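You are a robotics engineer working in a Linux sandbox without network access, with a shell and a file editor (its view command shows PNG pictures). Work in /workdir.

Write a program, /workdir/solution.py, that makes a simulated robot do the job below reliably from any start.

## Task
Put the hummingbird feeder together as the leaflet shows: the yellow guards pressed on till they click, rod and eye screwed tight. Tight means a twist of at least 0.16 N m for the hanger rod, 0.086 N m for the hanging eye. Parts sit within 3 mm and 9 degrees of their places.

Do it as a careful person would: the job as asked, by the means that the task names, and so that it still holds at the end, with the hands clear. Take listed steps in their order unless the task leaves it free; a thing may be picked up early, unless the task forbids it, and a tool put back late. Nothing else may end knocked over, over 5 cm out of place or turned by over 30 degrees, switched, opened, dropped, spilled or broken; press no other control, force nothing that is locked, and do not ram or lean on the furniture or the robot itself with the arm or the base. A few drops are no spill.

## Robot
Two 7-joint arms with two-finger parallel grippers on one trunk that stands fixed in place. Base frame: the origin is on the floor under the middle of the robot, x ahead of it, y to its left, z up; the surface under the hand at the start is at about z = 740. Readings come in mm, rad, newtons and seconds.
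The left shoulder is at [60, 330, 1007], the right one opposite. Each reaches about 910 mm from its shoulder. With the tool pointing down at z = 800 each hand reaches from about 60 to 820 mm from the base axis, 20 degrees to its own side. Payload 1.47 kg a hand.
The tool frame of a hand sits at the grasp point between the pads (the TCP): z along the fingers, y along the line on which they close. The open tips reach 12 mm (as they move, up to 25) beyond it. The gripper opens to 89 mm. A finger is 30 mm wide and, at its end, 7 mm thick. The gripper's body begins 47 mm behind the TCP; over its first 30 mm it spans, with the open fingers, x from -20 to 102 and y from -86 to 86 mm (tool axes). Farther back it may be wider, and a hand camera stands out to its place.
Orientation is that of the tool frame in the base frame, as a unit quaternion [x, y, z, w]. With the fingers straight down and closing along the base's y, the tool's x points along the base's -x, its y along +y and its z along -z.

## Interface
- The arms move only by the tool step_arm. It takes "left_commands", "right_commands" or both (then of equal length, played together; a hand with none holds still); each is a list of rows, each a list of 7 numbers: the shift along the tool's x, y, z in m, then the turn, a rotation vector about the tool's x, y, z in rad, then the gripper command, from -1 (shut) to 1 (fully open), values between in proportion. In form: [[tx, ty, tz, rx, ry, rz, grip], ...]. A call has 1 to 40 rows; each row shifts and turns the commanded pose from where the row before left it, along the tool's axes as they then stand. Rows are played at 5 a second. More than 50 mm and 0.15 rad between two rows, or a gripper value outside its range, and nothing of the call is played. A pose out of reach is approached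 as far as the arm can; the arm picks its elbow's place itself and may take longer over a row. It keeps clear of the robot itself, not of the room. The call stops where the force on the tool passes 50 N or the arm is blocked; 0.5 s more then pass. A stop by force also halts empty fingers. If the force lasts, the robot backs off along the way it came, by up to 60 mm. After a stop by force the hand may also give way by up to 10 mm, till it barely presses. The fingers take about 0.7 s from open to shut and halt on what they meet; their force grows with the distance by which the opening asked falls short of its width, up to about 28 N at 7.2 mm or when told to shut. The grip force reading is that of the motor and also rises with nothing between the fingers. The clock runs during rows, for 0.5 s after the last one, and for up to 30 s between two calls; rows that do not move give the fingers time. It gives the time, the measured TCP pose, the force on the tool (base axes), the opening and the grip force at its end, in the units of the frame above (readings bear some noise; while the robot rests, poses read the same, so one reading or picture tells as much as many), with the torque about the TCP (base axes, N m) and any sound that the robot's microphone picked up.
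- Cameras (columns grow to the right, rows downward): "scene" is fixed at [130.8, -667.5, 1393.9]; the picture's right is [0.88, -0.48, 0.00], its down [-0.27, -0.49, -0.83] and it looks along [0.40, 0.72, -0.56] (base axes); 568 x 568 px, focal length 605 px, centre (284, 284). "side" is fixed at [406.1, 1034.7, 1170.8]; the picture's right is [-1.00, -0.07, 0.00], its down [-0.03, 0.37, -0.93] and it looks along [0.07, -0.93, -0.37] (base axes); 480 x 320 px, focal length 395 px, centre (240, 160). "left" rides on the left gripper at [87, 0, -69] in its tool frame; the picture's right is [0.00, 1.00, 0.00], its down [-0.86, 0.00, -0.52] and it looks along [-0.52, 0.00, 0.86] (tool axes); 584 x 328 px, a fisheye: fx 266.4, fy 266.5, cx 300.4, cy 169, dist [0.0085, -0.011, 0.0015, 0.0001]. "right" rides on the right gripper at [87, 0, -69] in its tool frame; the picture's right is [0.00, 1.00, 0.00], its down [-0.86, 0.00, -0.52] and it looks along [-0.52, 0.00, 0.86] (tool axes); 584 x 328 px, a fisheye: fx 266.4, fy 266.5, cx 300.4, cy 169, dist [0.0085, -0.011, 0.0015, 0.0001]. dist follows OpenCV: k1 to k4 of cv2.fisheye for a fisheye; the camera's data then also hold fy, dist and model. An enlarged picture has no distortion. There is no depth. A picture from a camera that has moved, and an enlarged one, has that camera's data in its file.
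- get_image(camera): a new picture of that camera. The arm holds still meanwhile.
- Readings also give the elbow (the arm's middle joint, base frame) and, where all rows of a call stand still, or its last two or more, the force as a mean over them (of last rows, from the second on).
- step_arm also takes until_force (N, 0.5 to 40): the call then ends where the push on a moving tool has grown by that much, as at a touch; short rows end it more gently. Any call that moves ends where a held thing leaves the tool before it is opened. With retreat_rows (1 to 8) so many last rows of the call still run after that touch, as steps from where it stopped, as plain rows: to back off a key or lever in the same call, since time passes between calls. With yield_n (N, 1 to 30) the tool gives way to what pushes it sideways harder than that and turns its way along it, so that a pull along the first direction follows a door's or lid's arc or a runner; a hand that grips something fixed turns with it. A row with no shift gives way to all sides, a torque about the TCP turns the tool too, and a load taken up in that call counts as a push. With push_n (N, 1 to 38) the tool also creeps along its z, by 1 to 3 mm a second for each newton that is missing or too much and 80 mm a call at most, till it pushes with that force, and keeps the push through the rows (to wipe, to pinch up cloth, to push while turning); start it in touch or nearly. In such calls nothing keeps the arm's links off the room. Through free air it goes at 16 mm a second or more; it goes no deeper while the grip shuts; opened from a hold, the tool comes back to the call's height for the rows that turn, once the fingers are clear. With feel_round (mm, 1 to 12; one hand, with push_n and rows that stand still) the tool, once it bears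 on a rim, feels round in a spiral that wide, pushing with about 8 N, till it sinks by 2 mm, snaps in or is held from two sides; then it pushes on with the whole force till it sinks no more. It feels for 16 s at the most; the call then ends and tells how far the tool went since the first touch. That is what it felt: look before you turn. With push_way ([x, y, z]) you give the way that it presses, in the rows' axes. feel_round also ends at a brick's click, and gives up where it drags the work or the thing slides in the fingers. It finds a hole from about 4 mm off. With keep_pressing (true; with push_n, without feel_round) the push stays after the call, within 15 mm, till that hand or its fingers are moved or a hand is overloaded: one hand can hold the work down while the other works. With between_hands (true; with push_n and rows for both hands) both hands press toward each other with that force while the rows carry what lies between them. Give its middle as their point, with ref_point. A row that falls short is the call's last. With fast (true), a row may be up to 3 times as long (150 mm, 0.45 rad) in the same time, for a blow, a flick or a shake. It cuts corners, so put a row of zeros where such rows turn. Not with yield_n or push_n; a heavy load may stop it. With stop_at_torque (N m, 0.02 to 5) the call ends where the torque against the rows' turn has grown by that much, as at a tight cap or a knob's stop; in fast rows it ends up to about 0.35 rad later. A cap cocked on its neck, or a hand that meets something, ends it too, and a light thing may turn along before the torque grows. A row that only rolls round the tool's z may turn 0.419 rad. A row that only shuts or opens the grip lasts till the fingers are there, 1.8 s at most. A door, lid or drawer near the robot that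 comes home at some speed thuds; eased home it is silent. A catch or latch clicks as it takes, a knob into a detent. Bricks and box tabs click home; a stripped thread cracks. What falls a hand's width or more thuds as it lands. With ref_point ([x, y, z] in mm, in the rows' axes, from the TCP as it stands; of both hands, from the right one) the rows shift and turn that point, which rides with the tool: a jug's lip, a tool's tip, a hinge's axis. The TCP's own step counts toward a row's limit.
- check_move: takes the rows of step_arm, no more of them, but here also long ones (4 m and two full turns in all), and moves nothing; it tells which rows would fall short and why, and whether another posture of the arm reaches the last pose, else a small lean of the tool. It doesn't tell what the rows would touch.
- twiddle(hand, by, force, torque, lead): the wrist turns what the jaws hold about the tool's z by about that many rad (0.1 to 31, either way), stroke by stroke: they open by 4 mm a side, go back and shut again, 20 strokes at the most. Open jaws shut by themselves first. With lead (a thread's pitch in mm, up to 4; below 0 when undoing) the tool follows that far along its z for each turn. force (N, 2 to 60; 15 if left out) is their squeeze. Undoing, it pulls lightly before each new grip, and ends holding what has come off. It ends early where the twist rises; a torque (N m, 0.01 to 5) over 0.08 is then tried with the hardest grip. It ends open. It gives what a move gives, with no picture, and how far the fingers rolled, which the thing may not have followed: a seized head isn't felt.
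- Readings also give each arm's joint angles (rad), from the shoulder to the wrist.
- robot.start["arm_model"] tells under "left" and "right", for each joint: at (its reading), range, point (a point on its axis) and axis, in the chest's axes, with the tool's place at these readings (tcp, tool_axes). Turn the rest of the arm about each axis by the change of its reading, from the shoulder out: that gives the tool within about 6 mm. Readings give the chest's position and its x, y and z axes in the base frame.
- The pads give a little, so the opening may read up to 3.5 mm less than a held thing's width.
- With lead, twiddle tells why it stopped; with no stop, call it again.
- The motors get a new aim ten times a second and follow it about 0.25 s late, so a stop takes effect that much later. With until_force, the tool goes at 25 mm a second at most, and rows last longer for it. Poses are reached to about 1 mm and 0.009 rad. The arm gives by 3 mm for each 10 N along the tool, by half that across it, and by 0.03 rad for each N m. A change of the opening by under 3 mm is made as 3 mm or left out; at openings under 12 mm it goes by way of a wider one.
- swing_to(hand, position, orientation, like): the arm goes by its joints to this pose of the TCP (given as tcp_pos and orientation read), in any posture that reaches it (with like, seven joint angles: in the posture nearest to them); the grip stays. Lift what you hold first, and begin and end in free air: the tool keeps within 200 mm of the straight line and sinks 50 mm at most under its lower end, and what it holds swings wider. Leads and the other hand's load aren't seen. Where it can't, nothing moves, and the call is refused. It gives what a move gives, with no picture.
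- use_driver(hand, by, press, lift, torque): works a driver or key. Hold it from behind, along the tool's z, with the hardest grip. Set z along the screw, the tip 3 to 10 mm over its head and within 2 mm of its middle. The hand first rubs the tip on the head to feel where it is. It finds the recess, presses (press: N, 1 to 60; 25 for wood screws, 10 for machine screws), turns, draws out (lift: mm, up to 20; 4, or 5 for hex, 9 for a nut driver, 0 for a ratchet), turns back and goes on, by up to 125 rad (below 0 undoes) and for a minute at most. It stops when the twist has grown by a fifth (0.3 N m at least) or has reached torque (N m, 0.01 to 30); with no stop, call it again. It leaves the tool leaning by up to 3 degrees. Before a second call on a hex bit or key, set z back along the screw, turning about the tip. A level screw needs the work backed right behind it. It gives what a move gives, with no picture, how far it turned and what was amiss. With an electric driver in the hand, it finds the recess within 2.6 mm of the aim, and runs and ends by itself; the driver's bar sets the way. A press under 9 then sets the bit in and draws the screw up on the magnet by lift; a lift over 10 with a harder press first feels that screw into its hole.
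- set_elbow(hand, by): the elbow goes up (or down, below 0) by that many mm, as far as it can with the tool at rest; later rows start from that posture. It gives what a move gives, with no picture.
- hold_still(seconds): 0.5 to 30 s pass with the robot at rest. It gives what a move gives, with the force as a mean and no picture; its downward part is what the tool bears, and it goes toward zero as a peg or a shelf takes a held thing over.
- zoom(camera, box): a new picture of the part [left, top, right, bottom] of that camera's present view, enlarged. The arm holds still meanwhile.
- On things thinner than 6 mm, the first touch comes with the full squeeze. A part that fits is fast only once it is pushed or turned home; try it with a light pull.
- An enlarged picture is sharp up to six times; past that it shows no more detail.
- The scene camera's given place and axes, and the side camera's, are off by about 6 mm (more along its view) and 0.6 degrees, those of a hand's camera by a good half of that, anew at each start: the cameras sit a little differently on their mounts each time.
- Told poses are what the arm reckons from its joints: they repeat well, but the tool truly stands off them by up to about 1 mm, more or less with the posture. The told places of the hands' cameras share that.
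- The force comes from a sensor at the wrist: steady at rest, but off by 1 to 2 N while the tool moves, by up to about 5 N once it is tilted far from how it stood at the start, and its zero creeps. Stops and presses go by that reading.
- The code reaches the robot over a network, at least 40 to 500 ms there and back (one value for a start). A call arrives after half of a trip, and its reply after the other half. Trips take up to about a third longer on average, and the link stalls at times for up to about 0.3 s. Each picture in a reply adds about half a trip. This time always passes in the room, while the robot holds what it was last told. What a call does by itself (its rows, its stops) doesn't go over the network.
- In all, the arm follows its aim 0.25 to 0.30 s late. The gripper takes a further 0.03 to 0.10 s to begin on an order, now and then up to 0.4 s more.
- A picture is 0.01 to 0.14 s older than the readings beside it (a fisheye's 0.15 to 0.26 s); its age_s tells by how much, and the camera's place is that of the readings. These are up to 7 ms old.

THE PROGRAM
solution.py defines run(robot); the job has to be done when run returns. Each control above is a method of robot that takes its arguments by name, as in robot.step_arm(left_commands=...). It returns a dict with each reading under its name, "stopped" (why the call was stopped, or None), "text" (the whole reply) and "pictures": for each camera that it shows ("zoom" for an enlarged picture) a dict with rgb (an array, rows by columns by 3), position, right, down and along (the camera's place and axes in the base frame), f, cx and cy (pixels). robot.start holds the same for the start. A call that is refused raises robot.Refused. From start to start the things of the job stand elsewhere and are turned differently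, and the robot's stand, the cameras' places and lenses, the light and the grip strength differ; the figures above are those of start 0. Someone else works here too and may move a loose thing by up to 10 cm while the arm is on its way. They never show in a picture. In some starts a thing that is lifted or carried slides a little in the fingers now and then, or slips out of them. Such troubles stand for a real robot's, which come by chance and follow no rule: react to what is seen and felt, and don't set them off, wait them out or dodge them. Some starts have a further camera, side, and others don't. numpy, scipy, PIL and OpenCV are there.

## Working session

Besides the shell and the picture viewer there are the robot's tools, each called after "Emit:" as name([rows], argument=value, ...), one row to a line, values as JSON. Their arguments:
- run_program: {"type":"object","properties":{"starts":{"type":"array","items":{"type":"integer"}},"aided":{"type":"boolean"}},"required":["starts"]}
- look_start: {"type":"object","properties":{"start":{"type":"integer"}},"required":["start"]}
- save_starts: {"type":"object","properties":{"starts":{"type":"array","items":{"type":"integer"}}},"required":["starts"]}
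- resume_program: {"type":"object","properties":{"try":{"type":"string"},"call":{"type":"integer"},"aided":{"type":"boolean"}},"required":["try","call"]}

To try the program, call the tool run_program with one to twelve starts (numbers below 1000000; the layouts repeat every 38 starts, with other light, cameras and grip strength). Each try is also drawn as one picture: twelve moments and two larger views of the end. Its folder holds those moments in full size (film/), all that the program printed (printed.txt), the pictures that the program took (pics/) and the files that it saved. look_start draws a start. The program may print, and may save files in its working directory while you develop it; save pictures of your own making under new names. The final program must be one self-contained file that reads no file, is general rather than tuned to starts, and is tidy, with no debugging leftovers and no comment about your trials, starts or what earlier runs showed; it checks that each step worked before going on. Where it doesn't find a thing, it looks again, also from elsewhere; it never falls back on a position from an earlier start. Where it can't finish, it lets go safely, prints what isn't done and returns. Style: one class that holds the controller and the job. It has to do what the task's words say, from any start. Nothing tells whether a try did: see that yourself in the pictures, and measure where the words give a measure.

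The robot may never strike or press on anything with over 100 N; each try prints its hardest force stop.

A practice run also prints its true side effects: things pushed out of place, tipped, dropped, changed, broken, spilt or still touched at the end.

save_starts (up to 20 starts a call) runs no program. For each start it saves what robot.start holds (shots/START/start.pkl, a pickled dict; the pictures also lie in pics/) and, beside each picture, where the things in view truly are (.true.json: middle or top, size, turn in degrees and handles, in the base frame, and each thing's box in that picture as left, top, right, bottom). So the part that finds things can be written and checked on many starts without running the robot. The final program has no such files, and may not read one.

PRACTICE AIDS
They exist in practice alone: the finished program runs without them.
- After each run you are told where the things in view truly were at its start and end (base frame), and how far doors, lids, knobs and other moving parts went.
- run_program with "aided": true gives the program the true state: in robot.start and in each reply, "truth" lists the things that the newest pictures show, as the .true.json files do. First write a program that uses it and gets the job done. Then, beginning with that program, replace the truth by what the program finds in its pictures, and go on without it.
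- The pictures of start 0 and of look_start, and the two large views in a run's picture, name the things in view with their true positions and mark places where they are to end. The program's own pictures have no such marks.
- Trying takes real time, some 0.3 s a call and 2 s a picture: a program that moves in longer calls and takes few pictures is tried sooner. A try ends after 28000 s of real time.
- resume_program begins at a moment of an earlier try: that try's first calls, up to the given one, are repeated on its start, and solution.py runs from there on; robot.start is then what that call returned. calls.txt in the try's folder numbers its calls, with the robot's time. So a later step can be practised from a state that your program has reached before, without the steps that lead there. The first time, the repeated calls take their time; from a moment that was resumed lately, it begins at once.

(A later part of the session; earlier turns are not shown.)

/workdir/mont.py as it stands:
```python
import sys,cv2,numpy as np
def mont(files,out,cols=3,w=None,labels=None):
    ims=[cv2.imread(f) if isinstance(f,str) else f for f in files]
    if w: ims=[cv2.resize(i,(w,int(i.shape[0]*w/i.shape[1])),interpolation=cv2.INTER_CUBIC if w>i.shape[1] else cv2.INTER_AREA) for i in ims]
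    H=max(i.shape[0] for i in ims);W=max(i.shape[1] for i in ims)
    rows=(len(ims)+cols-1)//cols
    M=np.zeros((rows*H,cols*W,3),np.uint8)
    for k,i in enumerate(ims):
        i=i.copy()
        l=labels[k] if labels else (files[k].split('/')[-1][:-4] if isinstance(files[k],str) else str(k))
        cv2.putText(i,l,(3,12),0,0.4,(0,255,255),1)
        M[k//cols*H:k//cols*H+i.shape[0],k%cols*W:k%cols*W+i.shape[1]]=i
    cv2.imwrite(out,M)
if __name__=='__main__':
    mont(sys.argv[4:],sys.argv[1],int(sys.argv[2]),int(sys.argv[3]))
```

```bash
cd /workdir && f(){ awk -v a=$1 -v b=$2 '$1+0>=a && $1+0<=b' runs/015_start0/log.txt | sed -e 's/  */ /g' -e "s/{'stop_at_torque': /{/" | cut -c1-$3; }; f 674 689 260; f 900 957 110 | awk 'NR<22 || NR%3==0'; f 960 1001 250 | grep -E "fit|\{"; python3 mont.py v/a.png 3 450 runs/015_start0/f0689* runs/015_start0/f0750* runs/015_start0/f0782* runs/015_start0/f0806* runs/015_start0/f0877* runs/015_start0/f0911*
```

```text
 674 L t1002 n1 [564.2 0.8 166.7] e [0.2 0.4 0. ] y18 q50 F [ 0.4 -0.8 0.4] Mz 0.01 w 38.4 
 675 L t1003 n4 [564.6 0.7 237. ] e [0.6 0.3 0.3] y18 q50 F [ 0.2 -0.5 0.4] Mz 0.0 w 38.4 
 676 L t1007 n12 [381.2 440.6 250.3] e [1.2 0.6 0.3] y0 q-6 F [ 0.2 -0.5 0.3] Mz 0.0 w 38.4 
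 677 R t1008 n1 [ 379.1 -439.6 250.1] e [-0.9 0.4 0.1] y0 q-13 F [ 0.6 -0.5 -0.6] Mz 0.02 w 0.0 
 678 R t1012 n17 [553.2 -51.8 142.1] e [0.2 1. 1.8] y-100 q93 F [ 1. -0.6 -0.7] Mz 0.09 w 0.0 
 679 R t1015 n8 [552.5 -52.1 75.8] e [-0.5 0.7 2.5] y-100 q85 F [ 0.9 -0.6 0.3] Mz 0.11 w 0.0 
 680 R t1016 n3 [552.6 -52.1 75.7] e [-0.4 0.7 2.4] y-100 q85 F [ 0.9 -0.5 0.3] Mz 0.1 w 0.0 
 681 R t1017 n4 [552.9 -52.2 75.6] e [-0.1 0.6 2.3] y-100 q85 F [-2.4 -1.6 5.2] Mz 0.12 w 0.0 
 682 R t1018 n3 [553. -52.3 75.7] e [-0. 0.5 2.4] y-100 q85 F [-2. -1.5 5.2] Mz 0.12 w 0.0 
 683 R t1020 n4 [553.3 -52.3 75.6] e [0.3 0. 2.9] y-100 q85 F [-2.4 -1.8 9.2] Mz 0.13 w 0.0 
 684 R t1021 n4 [553.5 -52.3 75.5] e [0.6 0.1 5.8] y-100 q85 F [-4. -2.4 12.9] Mz 0.13 w 0.0 
 685 R t1023 n4 [554. -52.2 75.1] e [1.5 0.3 8.4] y-100 q85 F [-5.1 -3.8 17.5] Mz 0.14 w 0.0 
 686 R t1024 n4 [554.3 -52.2 75. ] e [2.4 0.8 9.7] y-100 q84 F [-5.2 -3.2 20.2] Mz 0.14 w 0.0 
 687 L t1026 n1 [381.1 441.1 250.8] e [1.1 1.1 0.8] y0 q-6 F [ 0.4 -0.5 0.3] Mz 0.01 w 35.6 
 688 L t1030 n18 [567.1 9.5 155.8] e [ 0.1 0.5 -0.1] y64 q68 F [ 0.3 -0.5 -0.1] Mz -0.02 w 35.6 
 689 fit feeder [566.11 -1.81 -0. ] d [ 3.7 -1.36 0. ] yaw 35.0 (+0.2) lean 0.0 share 0.46 basin [566.0, 1.0] y53.0 t0 z[ 0. 68.] | rod [566.0, 1.0] y118.0 t0 z[ 56. 185.] | cover [567.0, 1.0] y104.0 t0 z[36. 60.]
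 900 L t1398 n15 [610.3 43.5 140.9] e [-1.3 -0.3 0.6] y49 q65 F [-0.6 0. 0.1] Mz 0.04 w 0.0 
 901 L t1400 n8 [610.4 44.1 74.2] e [-1.2 0.3 0.9] y49 q62 F [-0.4 -0.2 0.1] Mz 0.04 w 0.0 
 902 L t1402 n3 [610.4 44. 74.3] e [-1.2 0.2 1. ] y49 q62 F [-0.5 -0.2 0.2] Mz 0.02 w 0.0 
 903 L t1403 n4 [611.5 43.5 73.5] e [-0.1 -0.3 0.2] y49 q62 F [-0.2 -0. 0.2] Mz 0.0 w 0.0 
 904 L t1405 n4 [611.5 43.4 70.6] e [-0.1 -0.4 0.3] y49 q61 F [-0.1 -0. 0.2] Mz 0.0 w 0.0 
 905 L t1406 n4 [611.8 43.3 68.5] e [ 0.1 -0.5 1.2] y49 q61 F [-0.8 0.6 2.7] Mz -0.01 w 0.0 
 906 L t1408 n4 [612.2 43. 68.4] e [ 0.6 -0.9 4.1] y49 q61 F [-2.2 1.4 7.2] Mz -0.03 w 0.0 
 907 L t1409 n4 [612.3 43. 68.4] e [ 1.1 -1.2 7.1] y49 q61 F [-3.1 1.9 11.4] Mz -0.04 w 0.0 
 908 L t1410 n4 [612.4 43.1 68.3] e [ 1.8 -1.5 8.9] y49 q61 F [-3.2 1.4 13.8] Mz -0.06 w 0.0 
 909 R t1412 n1 [ 378.8 -440.1 250. ] e [-1.2 -0.1 -0. ] y0 q-17 F [ 0.7 -0.7 -0.7] Mz 0.04 w 20.0 
 910 R t1415 n14 [577. 4.2 291.3] e [ 0.4 0.4 -1.1] y-52 q92 F [ 1.2 -0.1 -0.6] Mz 0.05 w 20.0 
 911 fit feeder [577.74 2.36 -0. ] d [ 1.15 -1.44 -0. ] yaw 7.8 (+4.0) lean 0.0 share 0.64 cover [578.0, 4.0] 
 912 R t1417 n5 [577.8 1.5 248.6] e [ 0.1 -0.9 -0.2] y-48 q88 F [ 0.6 -0.4 -0.7] Mz 0.05 w 20.0 
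 913 R t1419 n6 {'until_force': 5.0} [578.2 2. 221.4] e [ 0.5 -0.4 -1. ] y-48 q89 F [ 0.5 -0.4 -0.6] Mz 0.04 w
 914 R t1420 n3 [578. 2.2 221.9] e [ 0.3 -0.2 -0.5] y-48 q89 F [ 0.6 -0.3 -0.5] Mz 0.04 w 20.0 
 915 R t1422 n1 [578.4 2.9 221.9] e [ 0.7 0.5 -0.5] y-48 q89 F [ 2.7 1.4 -0.7] Mz 0.06 w 4.0 
 916 R t1423 n4 [578.3 2.7 221.9] e [ 0.6 0.3 -0.5] y-49 q90 F [ 3.8 2. -0.7] Mz 0.06 w 4.0 
 917 R t1424 n4 [578.3 2.8 221.9] e [ 0.6 0.4 -0.5] y-51 q91 F [ 2.8 0.6 -0.6] Mz 0.05 w 4.0 
 918 R t1426 n4 [578.2 2.6 221.9] e [ 0.5 0.2 -0.5] y-52 q93 F [ 3.6 1.7 -0.7] Mz 0.05 w 4.0 
 919 R t1428 n4 [578.1 2.6 221.9] e [ 0.4 0.2 -0.5] y-54 q94 F [ 3.4 1.2 -0.7] Mz 0.04 w 4.0 
 920 R t1429 n4 [578.2 2.7 221.9] e [ 0.5 0.3 -0.5] y-55 q96 F [ 2.6 0.4 -0.8] Mz 0.04 w 4.0 
 923 R t1433 n4 [578.2 2.7 221.9] e [ 0.5 0.3 -0.5] y-60 q100 F [ 2. 0.1 -0.6] Mz 0.04 w 4.0 
 926 R t1438 n4 [578.1 2.7 221.9] e [ 0.4 0.3 -0.5] y-64 q104 F [ 2. 0.1 -0.6] Mz 0.05 w 4.0 
 929 R t1442 n4 [578.2 2.7 221.9] e [ 0.5 0.3 -0.5] y-69 q109 F [ 2.6 0.3 -0.8] Mz 0.04 w 4.0 
 932 R t1446 n4 [578. 2.7 221.9] e [ 0.3 0.3 -0.5] y-73 q114 F [ 1.8 -0.2 -0.6] Mz 0.04 w 4.0 
 935 R t1451 n4 [578. 2.7 221.8] e [ 0.3 0.3 -0.6] y-78 q118 F [ 1.9 0.1 -0.7] Mz 0.04 w 4.0 
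 938 R t1455 n4 [577.9 2.8 221.8] e [ 0.2 0.4 -0.6] y-82 q122 F [ 2. -0. -0.7] Mz 0.04 w 4.0 
 941 R t1459 n4 [577.8 2.9 221.7] e [ 0.1 0.5 -0.7] y-87 q126 F [ 2. 0.5 -0.6] Mz 0.04 w 4.0 
 944 R t1464 n4 [578. 2.8 221.7] e [ 0.3 0.4 -0.7] y-91 q130 F [-0. 0.8 -0.7] Mz 0.06 w 4.0 
 947 R t1468 n4 [577.8 2.8 221.7] e [ 0.1 0.4 -0.7] y-96 q135 F [ 1.7 0.4 -0.5] Mz 0.04 w 4.0 
 950 R t1472 n4 [577.9 2.8 221.7] e [ 0.2 0.4 -0.7] y-100 q139 F [ 0.8 0.9 -0.6] Mz 0.04 w 4.0 
 953 R t1477 n4 [577.8 2.9 221.7] e [ 0.1 0.5 -0.7] y-105 q143 F [ 1.3 0.4 -0.7] Mz 0.05 w 4.0 
 956 R t1481 n6 [578. 1.9 331.5] e [ 0.3 -0.5 -0.9] y-106 q143 F [ 0.8 -0.2 -0.9] Mz 0.03 w 38.0 
 963 fit feeder [578.91 2.81 -0. ] d [ 1.17 0.46 -0. ] yaw 1.8 (-6.0) lean 0.0 share 0.46 moat [578.0, 3.0] y-102.0 t0 z[151. 175.] | cover [579.0, 4.0] y93.0 t0 z[36. 60.] | basin [578.0, 4.0] y42.0 t0 z[ 0. 68.]
 974 fit feeder [577.63 2.59 -0. ] d [-1.28 -0.22 -0. ] yaw 5.8 (+4.0) lean 0.0 share 0.65 moat [578.0, 3.0] y-102.0 t0 z[151. 175.] | basin [578.0, 4.0] y42.0 t0 z[ 0. 68.] | rod [578.0, 4.0] y91.0 t0 z[ 56. 185.]
 980 R t1537 n36 {0.043} [578.1 3.2 226.2] e [ 0.9 -0. 2.6] y-54 q85 F [-0.1 -0.8 3.6] Mz 0.05 w 4.0 
 985 fit feeder [577.87 2.05 -0. ] d [ 0.24 -0.54 -0. ] yaw 1.8 (-4.0) lean 0.0 share 0.61 basin [578.0, 3.0] y42.0 t0 z[ 0. 68.] | moat [578.0, 3.0] y-101.0 t0 z[151. 175.] | rod [578.0, 3.0] y91.0 t0 z[ 56. 185.]
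 989 R t1553 n36 {0.043} [577.4 1.8 226. ] e [-0.5 -0.3 3.1] y-49 q-29 F [ 0.6 0.1 -0.4] Mz 0.03 w 4.0 stopped in row 15 (right hand): the torque grew by the amount asked
```

View /workdir/v/a.png

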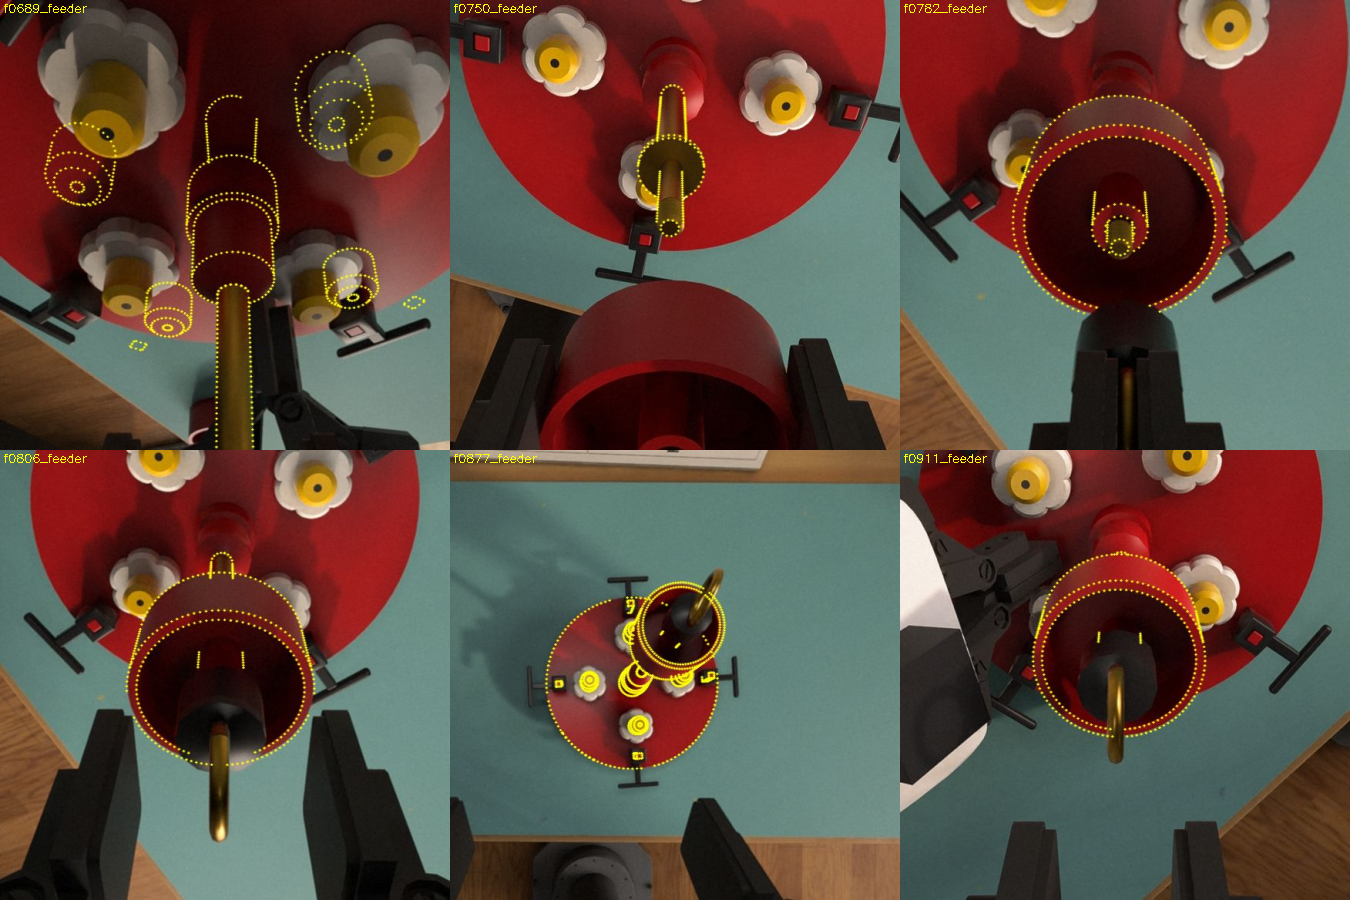

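```bash
cd /workdir && ls -l --time-style=full-iso runs/015_start0/f0[5-9]*.jpg | awk '{print $7,$9}' | sed 's/\..* .*\// /' | head -20 | tr '\n' ';'; echo; grep -o "heard[^;]*" runs/015_start0/log.txt | sort | uniq -c; awk '$1+0>=1001' runs/015_start0/log.txt | grep "stop_at" | sed -e 's/  */ /g' -e "s/{'stop_at_torque': /{/" | cut -c1-130; echo; tail -n 62 runs/015_start1/log.txt | head -n 42 | sed -e 's/  */ /g' | cut -c1-200
```

```text
23:10:36 f0502_none.jpg;23:10:38 f0503_rod.jpg;23:11:04 f0509_rod.jpg;23:11:06 f0510_feeder.jpg;23:12:47 f0520_feeder.jpg;23:17:32 f0538_feeder.jpg;23:42:40 f0590_feeder.jpg;23:43:25 f0605_feeder.jpg;23:44:28 f0616_feeder.jpg;23:45:27 f0625_feeder.jpg;23:46:29 f0638_feeder.jpg;23:47:31 f0647_feeder.jpg;23:48:33 f0658_feeder.jpg;23:49:41 f0669_feeder.jpg;23:54:54 f0689_feeder.jpg;00:22:18 f0741_moat.jpg;00:22:45 f0749_moat.jpg;00:22:47 f0750_feeder.jpg;00:23:19 f0758_moat.jpg;00:23:21 f0759_feeder.jpg;
      4 heard: snap
 1021 R t1614 n33 {0.043} [578.9 2.8 226. ] e [-0.6 0.7 3.1] y-102 q-20 F [ 0.6 0.9 -0.8] Mz 0.04 w 4.0 stopped in row 2 (right ha
 1059 R t1681 n33 {0.043} [580.6 2.9 226.1] e [-0.5 -0.1 3.4] y-102 q-14 F [ 1.6 1. -0.3] Mz 0.02 w 4.0 stopped in row 2 (right ha
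 1095 R t1746 n33 {0.043} [582. 2.2 226.4] e [-0.4 0.3 3.8] y-103 q-8 F [ 1. 1.1 -0.6] Mz 0.04 w 4.0 stopped in row 2 (right hand)
 1129 R t1808 n32 {0.043} [583.8 1.8 225.9] e [-0.3 0.6 2.8] y-103 q-38 F [ 0.4 0.2 -0.7] Mz 0.03 w 4.0 stopped in row 2 (right ha

 496 L t737 n3 [532.9 49.2 93.8] e [-0.1 -0.7 -0.5] y-46 q21 F [ 0.7 -0.6 -0.1] Mz -0.02 w 14.7 
 497 L t739 n6 [522.6 59.2 102.6] e [-0.5 -0.5 -0.4] y-46 q21 F [ 0.5 -0.5 0.2] Mz -0.01 w 14.7 
 498 fit perch [522.31 60.39 75.31] d [-0.05 0.15 0. ] yaw -46.1 (-0.1) lean 0.3 share 0.84 perch [529.0, 53.0] y-46.0 t4 z[71. 89.] | flower [511.0, 73.0] y-166.0 t0 z[40. 50.] | guard [511.0, 73.0] 
 499 fit feeder [479.52 106.81 0. ] d [0.23 0.45 0. ] yaw 43.3 (-0.6) lean 0.0 share 0.62 basin [479.0, 107.0] y-93.0 t0 z[ 0. 68.] | cover [479.0, 107.0] y-46.0 t0 z[36. 60.]
 500 L t741 n2 [533.3 48.4 101.6] e [ 0.1 -0.3 -1.4] y-46 q20 F [ 0.8 -0.6 0.1] Mz -0.01 w 14.7 
 501 L t742 n4 [533.3 47.7 84.3] e [ 0.1 -1. 0.8] y-46 q21 F [0.3 0.1 3.5] Mz -0.01 w 14.7 
 502 L t743 n2 [533.2 47.8 84.4] e [ 0.1 -1.6 1.5] y-46 q21 F [ 0.4 -0.2 4.6] Mz -0.02 w 14.7 
 503 L t744 n2 [533.1 48. 84.4] e [ 0. -2. 2.1] y-46 q21 F [ 1.4 -1.5 5.7] Mz 0.0 w 14.7 
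 504 L t746 n10 {'until_force': 4.0} [533.7 48.1 84.5] e [ 0.6 -1.9 20.7] y-46 q21 F [ 1.3 -1.3 1.9] Mz -0.01 w 14.7 stopped in row 4 (left hand): the force on the tool changed by as much as was asked
 505 L t763 n3 {'push_n': 8, 'feel_round': 3} [532.7 48.7 83.2] e [-0.4 -1.3 -1.3] y-46 q22 F [ 1.8 -1.5 8.1] Mz -0.01 w 14.7 the left tool went since the first touch: [-0.9, 0.1, -1.2]
 506 L t764 n3 [531.2 50.5 87.6] e [-1.5 1.8 -5.6] y-45 q21 F [ 0.6 -0.5 0.6] Mz 0.0 w 14.7 
 507 L t765 n3 [531.3 50.4 87.7] e [-1.4 1.7 -5.5] y-45 q21 F [ 0.5 -0.4 0.4] Mz -0.01 w 14.7 
 508 L t767 n4 [532.9 48.6 93. ] e [ 0.2 -0.1 -0.2] y-45 q21 F [ 0.7 -0.5 0.2] Mz 0.0 w 14.7 
 509 L t769 n8 [523. 59.8 103.3] e [0.2 0.2 0.3] y-46 q20 F [ 0.5 -0.5 0.2] Mz -0.01 w 14.7 
 510 fit perch [522.96 60.96 76.02] d [ 0.29 -0.18 0.01] yaw -46.9 (-0.1) lean 0.5 share 0.91 perch [529.0, 54.0] y-46.0 t4 z[72. 90.] | flower [513.0, 73.0] y-170.0 t0 z[40. 50.] | guard [513.0, 73.0
 511 fit feeder [483.92 109.48 0. ] d [4.4 2.67 0. ] yaw 39.8 (-3.5) lean 0.0 share 0.64 basin [483.0, 109.0] y-98.0 t0 z[ 0. 68.] | cover [483.0, 109.0] y-50.0 t0 z[36. 60.]
 512 L t771 n2 [534.3 49.1 103.1] e [0.7 0.6 0.1] y-50 q17 F [ 0.3 -0.5 0.3] Mz -0.01 w 14.7 
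 513 L t772 n4 [533.7 48.5 84.5] e [0.1 0. 1. ] y-50 q17 F [0.3 0.1 2.8] Mz 0.0 w 14.7 
 514 L t774 n10 {'until_force': 4.0} [534.3 47.9 84.6] e [ 0.7 -0.6 19.6] y-50 q17 F [0. 0.4 3.3] Mz 0.0 w 14.7 stopped in row 4 (left hand): the force on the tool changed by as much as was asked
 515 L t791 n3 {'push_n': 8, 'feel_round': 3} [534.6 48.4 81.8] e [ 1. -0.1 -2.8] y-50 q18 F [ 1.4 -1.6 8.1] Mz -0.01 w 14.7 the left tool went since the first touch: [0.2, 0.4, -2.5]
 516 L t792 n3 [534.6 51.8 86.7] e [ 0. 3.4 -5.1] y-49 q17 F [ 0.3 -0.6 0.3] Mz 0.0 w 14.7 
 517 L t794 n3 [534.7 51.7 86.7] e [ 0.1 3.3 -5.1] y-49 q17 F [ 0.3 -0.4 0.2] Mz 0.0 w 14.7 
 518 L t795 n4 [534.9 48.3 91.9] e [ 0.3 -0.1 0.1] y-49 q17 F [ 0.5 -0.7 0.5] Mz 0.0 w 14.7 
 PRINT Setback: the perch does not go over its peg.
 > recover
 > let_go
 519 L t797 n5 [534.5 48.3 131.9] e [-0.1 -0.1 0.1] y-49 q16 F [ 0.6 -0.6 0.2] Mz 0.0 w 14.7 
 520 R t798 n1 [ 380.3 -439.8 249.4] e [ 0.3 0.2 -0.6] y0 q-58 F [0.1 0. 0.1] Mz -0.01 w 40.7 
 Traceback (most recent call last):
 File "solution.py", line 1716, in run
 job.run()
 ~~~~~~~^^
 File "solution.py", line 1623, in run
 self.persist(*to_do[0][1:])
 ~~~~~~~~~~~~^^^^^^^^^^^^^^^
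 File "solution.py", line 1703, in _checkpoint
 _persist(self, step, *a)
 ~~~~~~~~^^^^^^^^^^^^^^^^
 File "solution.py", line 1598, in persist
 self.recover()
 ~~~~~~~~~~~~^^
 File "solution.py", line 1693, in g
```

```bash
cd /workdir && awk '$1+0>=474 && $1+0<=489' runs/015_start32/log.txt | sed -e 's/  */ /g' | cut -c1-330; grep -E "> pick|PRINT" runs/015_start32/log.txt | tail -12 | head -4; echo; grep -v "^ *[0-9]* [LR] t" runs/015_start23/log.txt | sed -n '/step 2 /,$p' | grep -v identify | sed -e 's/  */ /g' | cut -c1-170 | head -50
```

```text
 474 L t662 n16 [495.5 475. 98.7] e [-0.6 0.3 0.1] y-26 q4 F [-0.2 0.4 -0.2] Mz -0.02 w 26.4 
 476 fit perch [492.82 477.26 0.97] d [0.23 0.66 0. ] yaw -26.6 (-0.2) lean 0.8 share 0.96 perch [504.0, 472.0] y-26.0 t0 z[ 0. 15.]
 477 L t664 n5 [494.9 475.5 46.8] e [-1.5 0.1 0.3] y-27 q4 F [-0.1 -0.1 -0.4] Mz -0.02 w 26.4 
 478 L t665 n4 {'until_force': 5.0} [495.3 475.2 28.9] e [-1.1 -0.2 0.3] y-27 q4 F [-0.1 0.2 -0.2] Mz -0.01 w 26.4 
 479 L t667 n1 [495.2 475.3 29. ] e [-1.2 -0.1 0.4] y-27 q4 F [-0.1 0.2 -0.1] Mz 0.0 w 14.8 
 480 L t668 n3 [495.4 475.3 49.4] e [-1. -0.1 0.8] y-27 q4 F [ 0. 0.1 -0.6] Mz -0.02 w 14.8 
 481 L t672 n21 [568.1 -62.9 103.1] e [-1.2 17.3 -0.6] y-45 q25 F [-0.1 0. -0.3] Mz -0.01 w 14.8 left hand out of reach, approached as far as the arm can: row 16 (row 16: joint 1 at its end (1 is at the shoulder); short by 17.0 mm and 0.017 rad)
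 482 L t674 n3 [567.7 -63.6 103. ] e [-1.6 16.6 -0.7] y-45 q25 F [-0.2 0. -0.4] Mz -0.01 w 14.8 
 483 L t675 n4 [567.8 -63.5 103.1] e [-1.5 16.7 -0.6] y-45 q25 F [ 0.3 0. -0.3] Mz -0.01 w 14.8 left hand out of reach, approached as far as the arm can: row 1 (row 1: joint 1 at its end (1 is at the shoulder); short by 17.0 mm and 0.017 rad)
 484 L t676 n3 [567.8 -63.5 103.1] e [-1.5 16.7 -0.6] y-45 q25 F [ 0.2 0. -0.3] Mz -0.01 w 14.8 
 485 L t678 n5 [569.1 -62.7 113.7] e [ 1.3 0.8 -29.4] y-44 q25 F [-0.3 0.1 -0.3] Mz -0.01 w 14.8 left hand out of reach, approached as far as the arm can: row 2 (row 2: joint 1 at its end (1 is at the shoulder); short by 10.0 mm and 0.0 rad)
 486 L t679 n3 [569. -62.8 113.7] e [ 1.2 0.7 -29.4] y-44 q25 F [-0.2 0.1 -0.4] Mz -0.01 w 14.8 
 487 L t680 n6 [569.4 -61.4 123.2] e [ 1.6 2.1 -19.9] y-44 q24 F [-0.2 0. -0.4] Mz -0.01 w 14.8 left hand out of reach, approached as far as the arm can: row 2 (row 2: joint 1 at its end (1 is at the shoulder); short by 10.0 mm and 0.0 rad)
 488 L t681 n3 [569.4 -61.5 123.1] e [ 1.6 2. -20. ] y-44 q24 F [-0. 0. -0.4] Mz -0.01 w 14.8 
 489 L t682 n5 [569.9 -60.3 133.7] e [ 0.5 1.2 -29.4] y-44 q24 F [-0.1 0. -0.5] Mz -0.02 w 14.8 left hand out of reach, approached as far as the arm can: row 2 (row 2: joint 1 at its end (1 is at the shoulder); short by 10.0 mm and 0.0 rad)
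 > pick plan(left perch cost 4.8 yaw -89 pitch 0 h0 -> [581.  26.  67.] yaw -135 pitch 0)
 > pick plan(left perch cost 5.8 yaw 29 pitch -0 h0 -> [464. -93.  67.] yaw 45 pitch -0)
 > pick plan(left perch cost 6.0 yaw -26 pitch -0 h0 -> [581. -92.  67.] yaw -45 pitch 0)
 PRINT Setback: the left hand fell short of its goal.

 ==== step 2 g ('left',) call 76 cpu 33 real 231
 > touch_mat left
 mount [(array([0., 0., 0.]), array([0., 0., 0.])), (array([0., 0., 0.]), array([0., 0., 0.]))] {'left': np.float64(746.3413601349979), 'right': 746.0}
 ==== step 3 g ('left',) call 81 cpu 33 real 246
 > calibrate left
 84 fit perch [636.69 189.38 0. ] d [-4.93 4.67 0. ] yaw -105.9 (+0.0) lean 0.0 share 0.74 perch [637.0, 175.0] y-106.0 t0 z[ 0. 15.]
 86 fit perch [638.01 185.04 0. ] d [-3.61 0.34 0. ] yaw -106.3 (-0.3) lean 0.0 share 0.80 perch [637.0, 175.0] y-106.0 t0 z[ 0. 15.]
 90 fit perch [641.8 184.78 0. ] d [0.19 0.07 0. ] yaw -106.2 (-0.2) lean 0.0 share 0.86 perch [637.0, 175.0] y-106.0 t0 z[ 0. 15.]
 92 fit perch [643.57 187.01 0. ] d [ 1.95 2.31 -0. ] yaw -106.2 (-0.2) lean 0.0 share 0.78 perch [637.0, 175.0] y-106.0 t0 z[ 0. 15.]
 94 fit perch [643.89 191.08 0. ] d [2.27 6.37 0. ] yaw -106.2 (-0.2) lean 0.0 share 0.85 perch [637.0, 175.0] y-106.0 t0 z[ 0. 15.]
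 mount [(array([-3.84, 1.79, 2.02]), array([0.07, 0.11, 0.39])), (array([0., 0., 0.]), array([0., 0., 0.]))] {'left': np.float64(746.3413601349979), 'right': 746.0}
 ==== step 4 g ('right',) call 94 cpu 34 real 280
 > touch_mat right
 mount [(array([-3.84, 1.79, 2.02]), array([0.07, 0.11, 0.39])), (array([0., 0., 0.]), array([0., 0., 0.]))] {'left': np.float64(746.3413601349979), 'right': np.float64(7
 ==== step 5 g ('right',) call 100 cpu 34 real 300
 > calibrate right
 103 fit moat [ 638.23 -258.05 -0. ] d [-0.07 4.98 -0. ] yaw -0.0 (+0.0) lean 0.0 share 0.29 moat [639.0, -262.0] y-72.0 t0 z[ 0. 24.]
 PRINT Setback: the moat is not where it was.
 > recover
 > let_go
 > survey
 > scan right
 > scan left
 > scan left
 > scan right
 > scan right
 > scan left
 > scan left
 > scan right
 > scan right
 > scan left
 > calibrate right
 164 fit flower [ 664.28 -346.78 0. ] d [-1.41 -1.17 0. ] yaw 10.7 (-0.3) lean 0.0 share 0.32 flower [667.0, -347.0] y100.0 t0 z[ 0. 10.]
 PRINT Setback: the flower is not where it was.
 > recover
 > let_go
 > survey
 > scan right
 > scan left
 > scan left
 > scan right
 > scan right
 > scan left
 > scan left
 > scan right
 > scan right
 > scan left
 > calibrate right
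 227 fit flower [ 663.77 -347.6 0. ] d [-2.11 -1.81 0. ] yaw 11.0 (+0.2) lean 0.0 share 0.29 flower [667.0, -347.0] y100.0 t0 z[ 0. 10.]
 PRINT Setback: the flower is not where it was.
```

```bash
cd /workdir && for s in 1 32; do grep -A8 "> put_on" runs/015_start$s/log.txt | grep -E "fit (cover|flower|guard|perch)" | sed -e 's/  */ /g' -e 's/|.*//' | cut -c1-150; echo; done; awk '$1+0>=480 && $1+0<=496' runs/015_start1/log.txt | sed -e 's/  */ /g' | cut -c1-160; python3 mont.py v/a.png 3 450 runs/015_start1/f0489* runs/015_start1/f0498* runs/015_start1/f0499* runs/015_start23/f0103* runs/015_start23/f0164* runs/015_start23/f0086*
```

```text
 156 fit cover [546.5 221.8 82. ] d [0.55 0.13 0.01] yaw 44.9 (-0.1) lean 0.3 share 0.84 cover [545.0, 222.0] y-45.0 t0 z[ 82. 105.]
 188 fit flower [433.32 61.75 73.99] d [ 1.19 -0.4 -0.01] yaw -16.1 (+0.0) lean 0.4 share 0.85 flower [433.0, 63.0] y134.0 t0 z[74. 84.]
 218 fit flower [494.66 74.87 80.4 ] d [ 0.82 -1.13 -0.01] yaw -16.4 (+0.0) lean 0.5 share 0.84 flower [494.0, 77.0] y-166.0 t0 z[80. 90.]
 237 fit flower [500.37 124.15 79.75] d [ 0.84 -0.86 -0.01] yaw 43.4 (-0.1) lean 0.8 share 0.83 flower [499.0, 126.0] y133.0 t1 z[79. 89.] 
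 255 fit flower [450.93 121.34 79.6 ] d [ 0.39 -0.65 0. ] yaw 103.4 (-0.1) lean 0.6 share 0.83 flower [450.0, 123.0] y74.0 t1 z[79. 90.]
 275 fit guard [432.91 65.59 73.5 ] d [ 1.98 -0.54 0. ] yaw -106.5 (+0.0) lean 0.6 share 0.96 guard [431.0, 67.0] y-49.0 t0 z[73. 87.] 
 304 fit guard [500.09 81.3 73.8 ] d [-0.04 -0.52 0.01] yaw -46.4 (+0.0) lean 0.4 share 0.89 guard [500.0, 83.0] y-97.0 t0 z[74. 88.] 
 345 fit guard [502.86 126.6 73.51] d [ 0.76 -0.84 0. ] yaw 13.7 (+0.0) lean 0.2 share 0.87 guard [502.0, 128.0] y-39.0 t1 z[73. 88.] 
 385 fit guard [453.75 124.8 77.72] d [ 1.35 -1.54 0.01] yaw 103.8 (-0.0) lean 0.2 share 0.89 guard [453.0, 126.0] y65.0 t0 z[78. 93.] 
 418 fit perch [414.57 172.68 67.81] d [ 0.21 0.17 -0. ] yaw 133.3 (+0.2) lean 0.3 share 0.96 perch [405.0, 183.0] y133.0 t0 z[67. 83.]
 437 fit perch [412.2 40.85 67.58] d [ 0.51 -0.84 0. ] yaw -136.2 (+0.2) lean 0.4 share 0.91 perch [402.0, 32.0] y-137.0 t0 z[68. 83.]
 456 fit perch [525.59 150.3 74.72] d [ 1.55 0.36 -0. ] yaw 43.8 (-0.3) lean 0.3 share 0.78 perch [534.0, 159.0] y44.0 t0 z[75. 90.] 
 489 fit perch [525.12 57.08 75.1 ] d [ 3.23 -2.42 0.01] yaw -46.7 (-0.3) lean 0.5 share 0.87 perch [532.0, 50.0] y-46.0 t4 z[71. 89.] 

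 173 fit cover [615.75 58.55 82.63] d [ 0.12 0.73 -0.04] yaw -44.9 (+0.0) lean 0.3 share 0.84 cover [616.0, 59.0] y-45.0 t0 z[ 82. 106.]
 212 fit flower [476.39 -80.39 73.79] d [ 0.42 -0.89 -0.01] yaw 45.4 (+0.1) lean 0.2 share 0.84 flower [475.0, -81.0] y-105.0 t0 z[74. 84.]
 243 fit flower [540.49 -61.26 80.19] d [ 0.33 0.51 -0.01] yaw 45.1 (-0.0) lean 0.4 share 0.88 flower [539.0, -62.0] y-45.0 t0 z[80. 90.]
 260 fit flower [546.01 -11.83 79.49] d [ 1.77 0.3 -0.01] yaw -14.7 (+0.1) lean 0.4 share 0.88 flower [544.0, -12.0] y-105.0 t0 z[79. 89.]
 280 fit flower [473.11 6.02 72.39] d [ 0.41 0.32 -0.01] yaw 45.4 (-0.0) lean 0.4 share 0.86 flower [472.0, 6.0] y-45.0 t0 z[72. 83.]
 301 fit guard [483.93 13.92 74.02] d [0.85 0.2 0.01] yaw 45.0 (+0.0) lean 0.3 share 0.88 guard [484.0, 13.0] y-111.0 t0 z[74. 89.] 
 333 fit guard [476.88 -73.72 74.11] d [ 0.95 -0.36 0. ] yaw 15.2 (+0.0) lean 0.1 share 0.94 guard [475.0, -74.0] y-1.0 t1 z[74. 89.] 
 361 fit guard [546.41 -55.77 77.01] d [ 0.63 0.28 -0. ] yaw -14.6 (+0.0) lean 0.2 share 0.96 guard [545.0, -56.0] y-114.0 t0 z[77. 91.] 
 392 fit guard [544.25 -8.31 76.81] d [ 0.39 -0.54 0. ] yaw 45.2 (+0.0) lean 0.2 share 0.98 guard [543.0, -9.0] y154.0 t0 z[77. 91.] 
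 425 fit perch [456.52 31.8 68.73] d [-0.43 0.76 -0.01] yaw 135.8 (+0.4) lean 0.0 share 0.95 perch [448.0, 41.0] y136.0 t0 z[69. 84.]
 442 fit perch [587.6 32.87 67.67] d [0.35 0.59 0. ] yaw 45.4 (+0.4) lean 0.2 share 0.82 perch [597.0, 42.0] y45.0 t1 z[68. 84.]
 464 fit perch [458.2 -99.14 68.29] d [-0.02 0.33 -0.01] yaw -134.8 (-0.2) lean 0.3 share 0.87 perch [450.0, -109.0] y-134.0 t0 z[69. 84.]

 481 identify ['perch', 'eye'] False -> perch [395.97 230.7 0.36] yaw -70 lean 2 q 0.10 
 482 identify ['perch', 'eye'] False -> eye [755.47 469.88 4.4 ] yaw -91 lean 90 q 0.00 
 483 fit perch [649.66 233.42 0. ] d [0.32 0.43 0. ] yaw 126.0 (-0.0) lean 0.0 share 0.90 perch [641.0, 244.0] y126.0 t0 z[ 0. 15.]
 484 L t719 n5 [645.9 237.3 44.6] e [-0.2 -1. -0.9] y126 q160 F [ 0.6 -0.5 0.3] Mz -0.01 w 26.5 
 485 L t720 n4 {'until_force': 5.0} [646.2 236.6 27.2] e [ 0.1 -1.7 -0.4] y126 q160 F [ 0.6 -0.3 0.2] Mz -0.01 w 26.5 
 486 L t721 n1 [646.2 236.8 27.3] e [ 0.1 -1.5 -0.3] y126 q160 F [ 0.6 -0.3 0.2] Mz 0.0 w 14.7 
 487 L t722 n3 [645.9 236.6 46.8] e [-0.2 -1.7 -0.8] y126 q160 F [ 0.5 -0.5 0.2] Mz -0.01 w 14.7 
 488 L t729 n29 [525.2 56.1 102.4] e [-0.3 -0.9 -0.6] y-46 q21 F [ 0.6 -0.6 0.2] Mz 0.0 w 14.7 
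 489 fit perch [525.12 57.08 75.1 ] d [ 3.23 -2.42 0.01] yaw -46.7 (-0.3) lean 0.5 share 0.87 perch [532.0, 50.0] y-46.0 t4 z[71. 89.] | flower [511.0, 73.0] y-
 490 fit feeder [479.29 106.36 0. ] d [0.6 0.33 0. ] yaw 43.9 (+0.2) lean 0.0 share 0.75 basin [479.0, 107.0] y-93.0 t0 z[ 0. 68.] | cover [478.0, 107.0] y-46.0
 491 L t731 n2 [533.7 48.4 102.4] e [ 0.2 -0.6 -0.6] y-46 q21 F [ 0.4 -0.5 0.1] Mz 0.0 w 14.7 
 492 L t732 n4 [534. 48.3 84.3] e [ 0.5 -0.7 0.8] y-46 q21 F [0.2 0.2 3.2] Mz -0.01 w 14.7 
 493 L t733 n2 [533.8 48.3 84.3] e [ 0.6 -1.1 1.4] y-46 q21 F [ 1.5 -0.5 4. ] Mz 0.0 w 14.7 
 494 L t734 n2 [534. 48.1 84.2] e [ 1. -1.8 1.8] y-46 q21 F [ 0.4 -0.7 5.3] Mz -0.01 w 14.7 
 495 L t736 n10 {'until_force': 4.0} [534.2 48.1 84.3] e [ 1.2 -1.8 20.4] y-46 q21 F [ 0.2 -0.2 2.5] Mz -0.01 w 14.7 stopped in row 4 (left hand): the force on 
 496 L t737 n3 [532.9 49.2 93.8] e [-0.1 -0.7 -0.5] y-46 q21 F [ 0.7 -0.6 -0.1] Mz -0.02 w 14.7 
```

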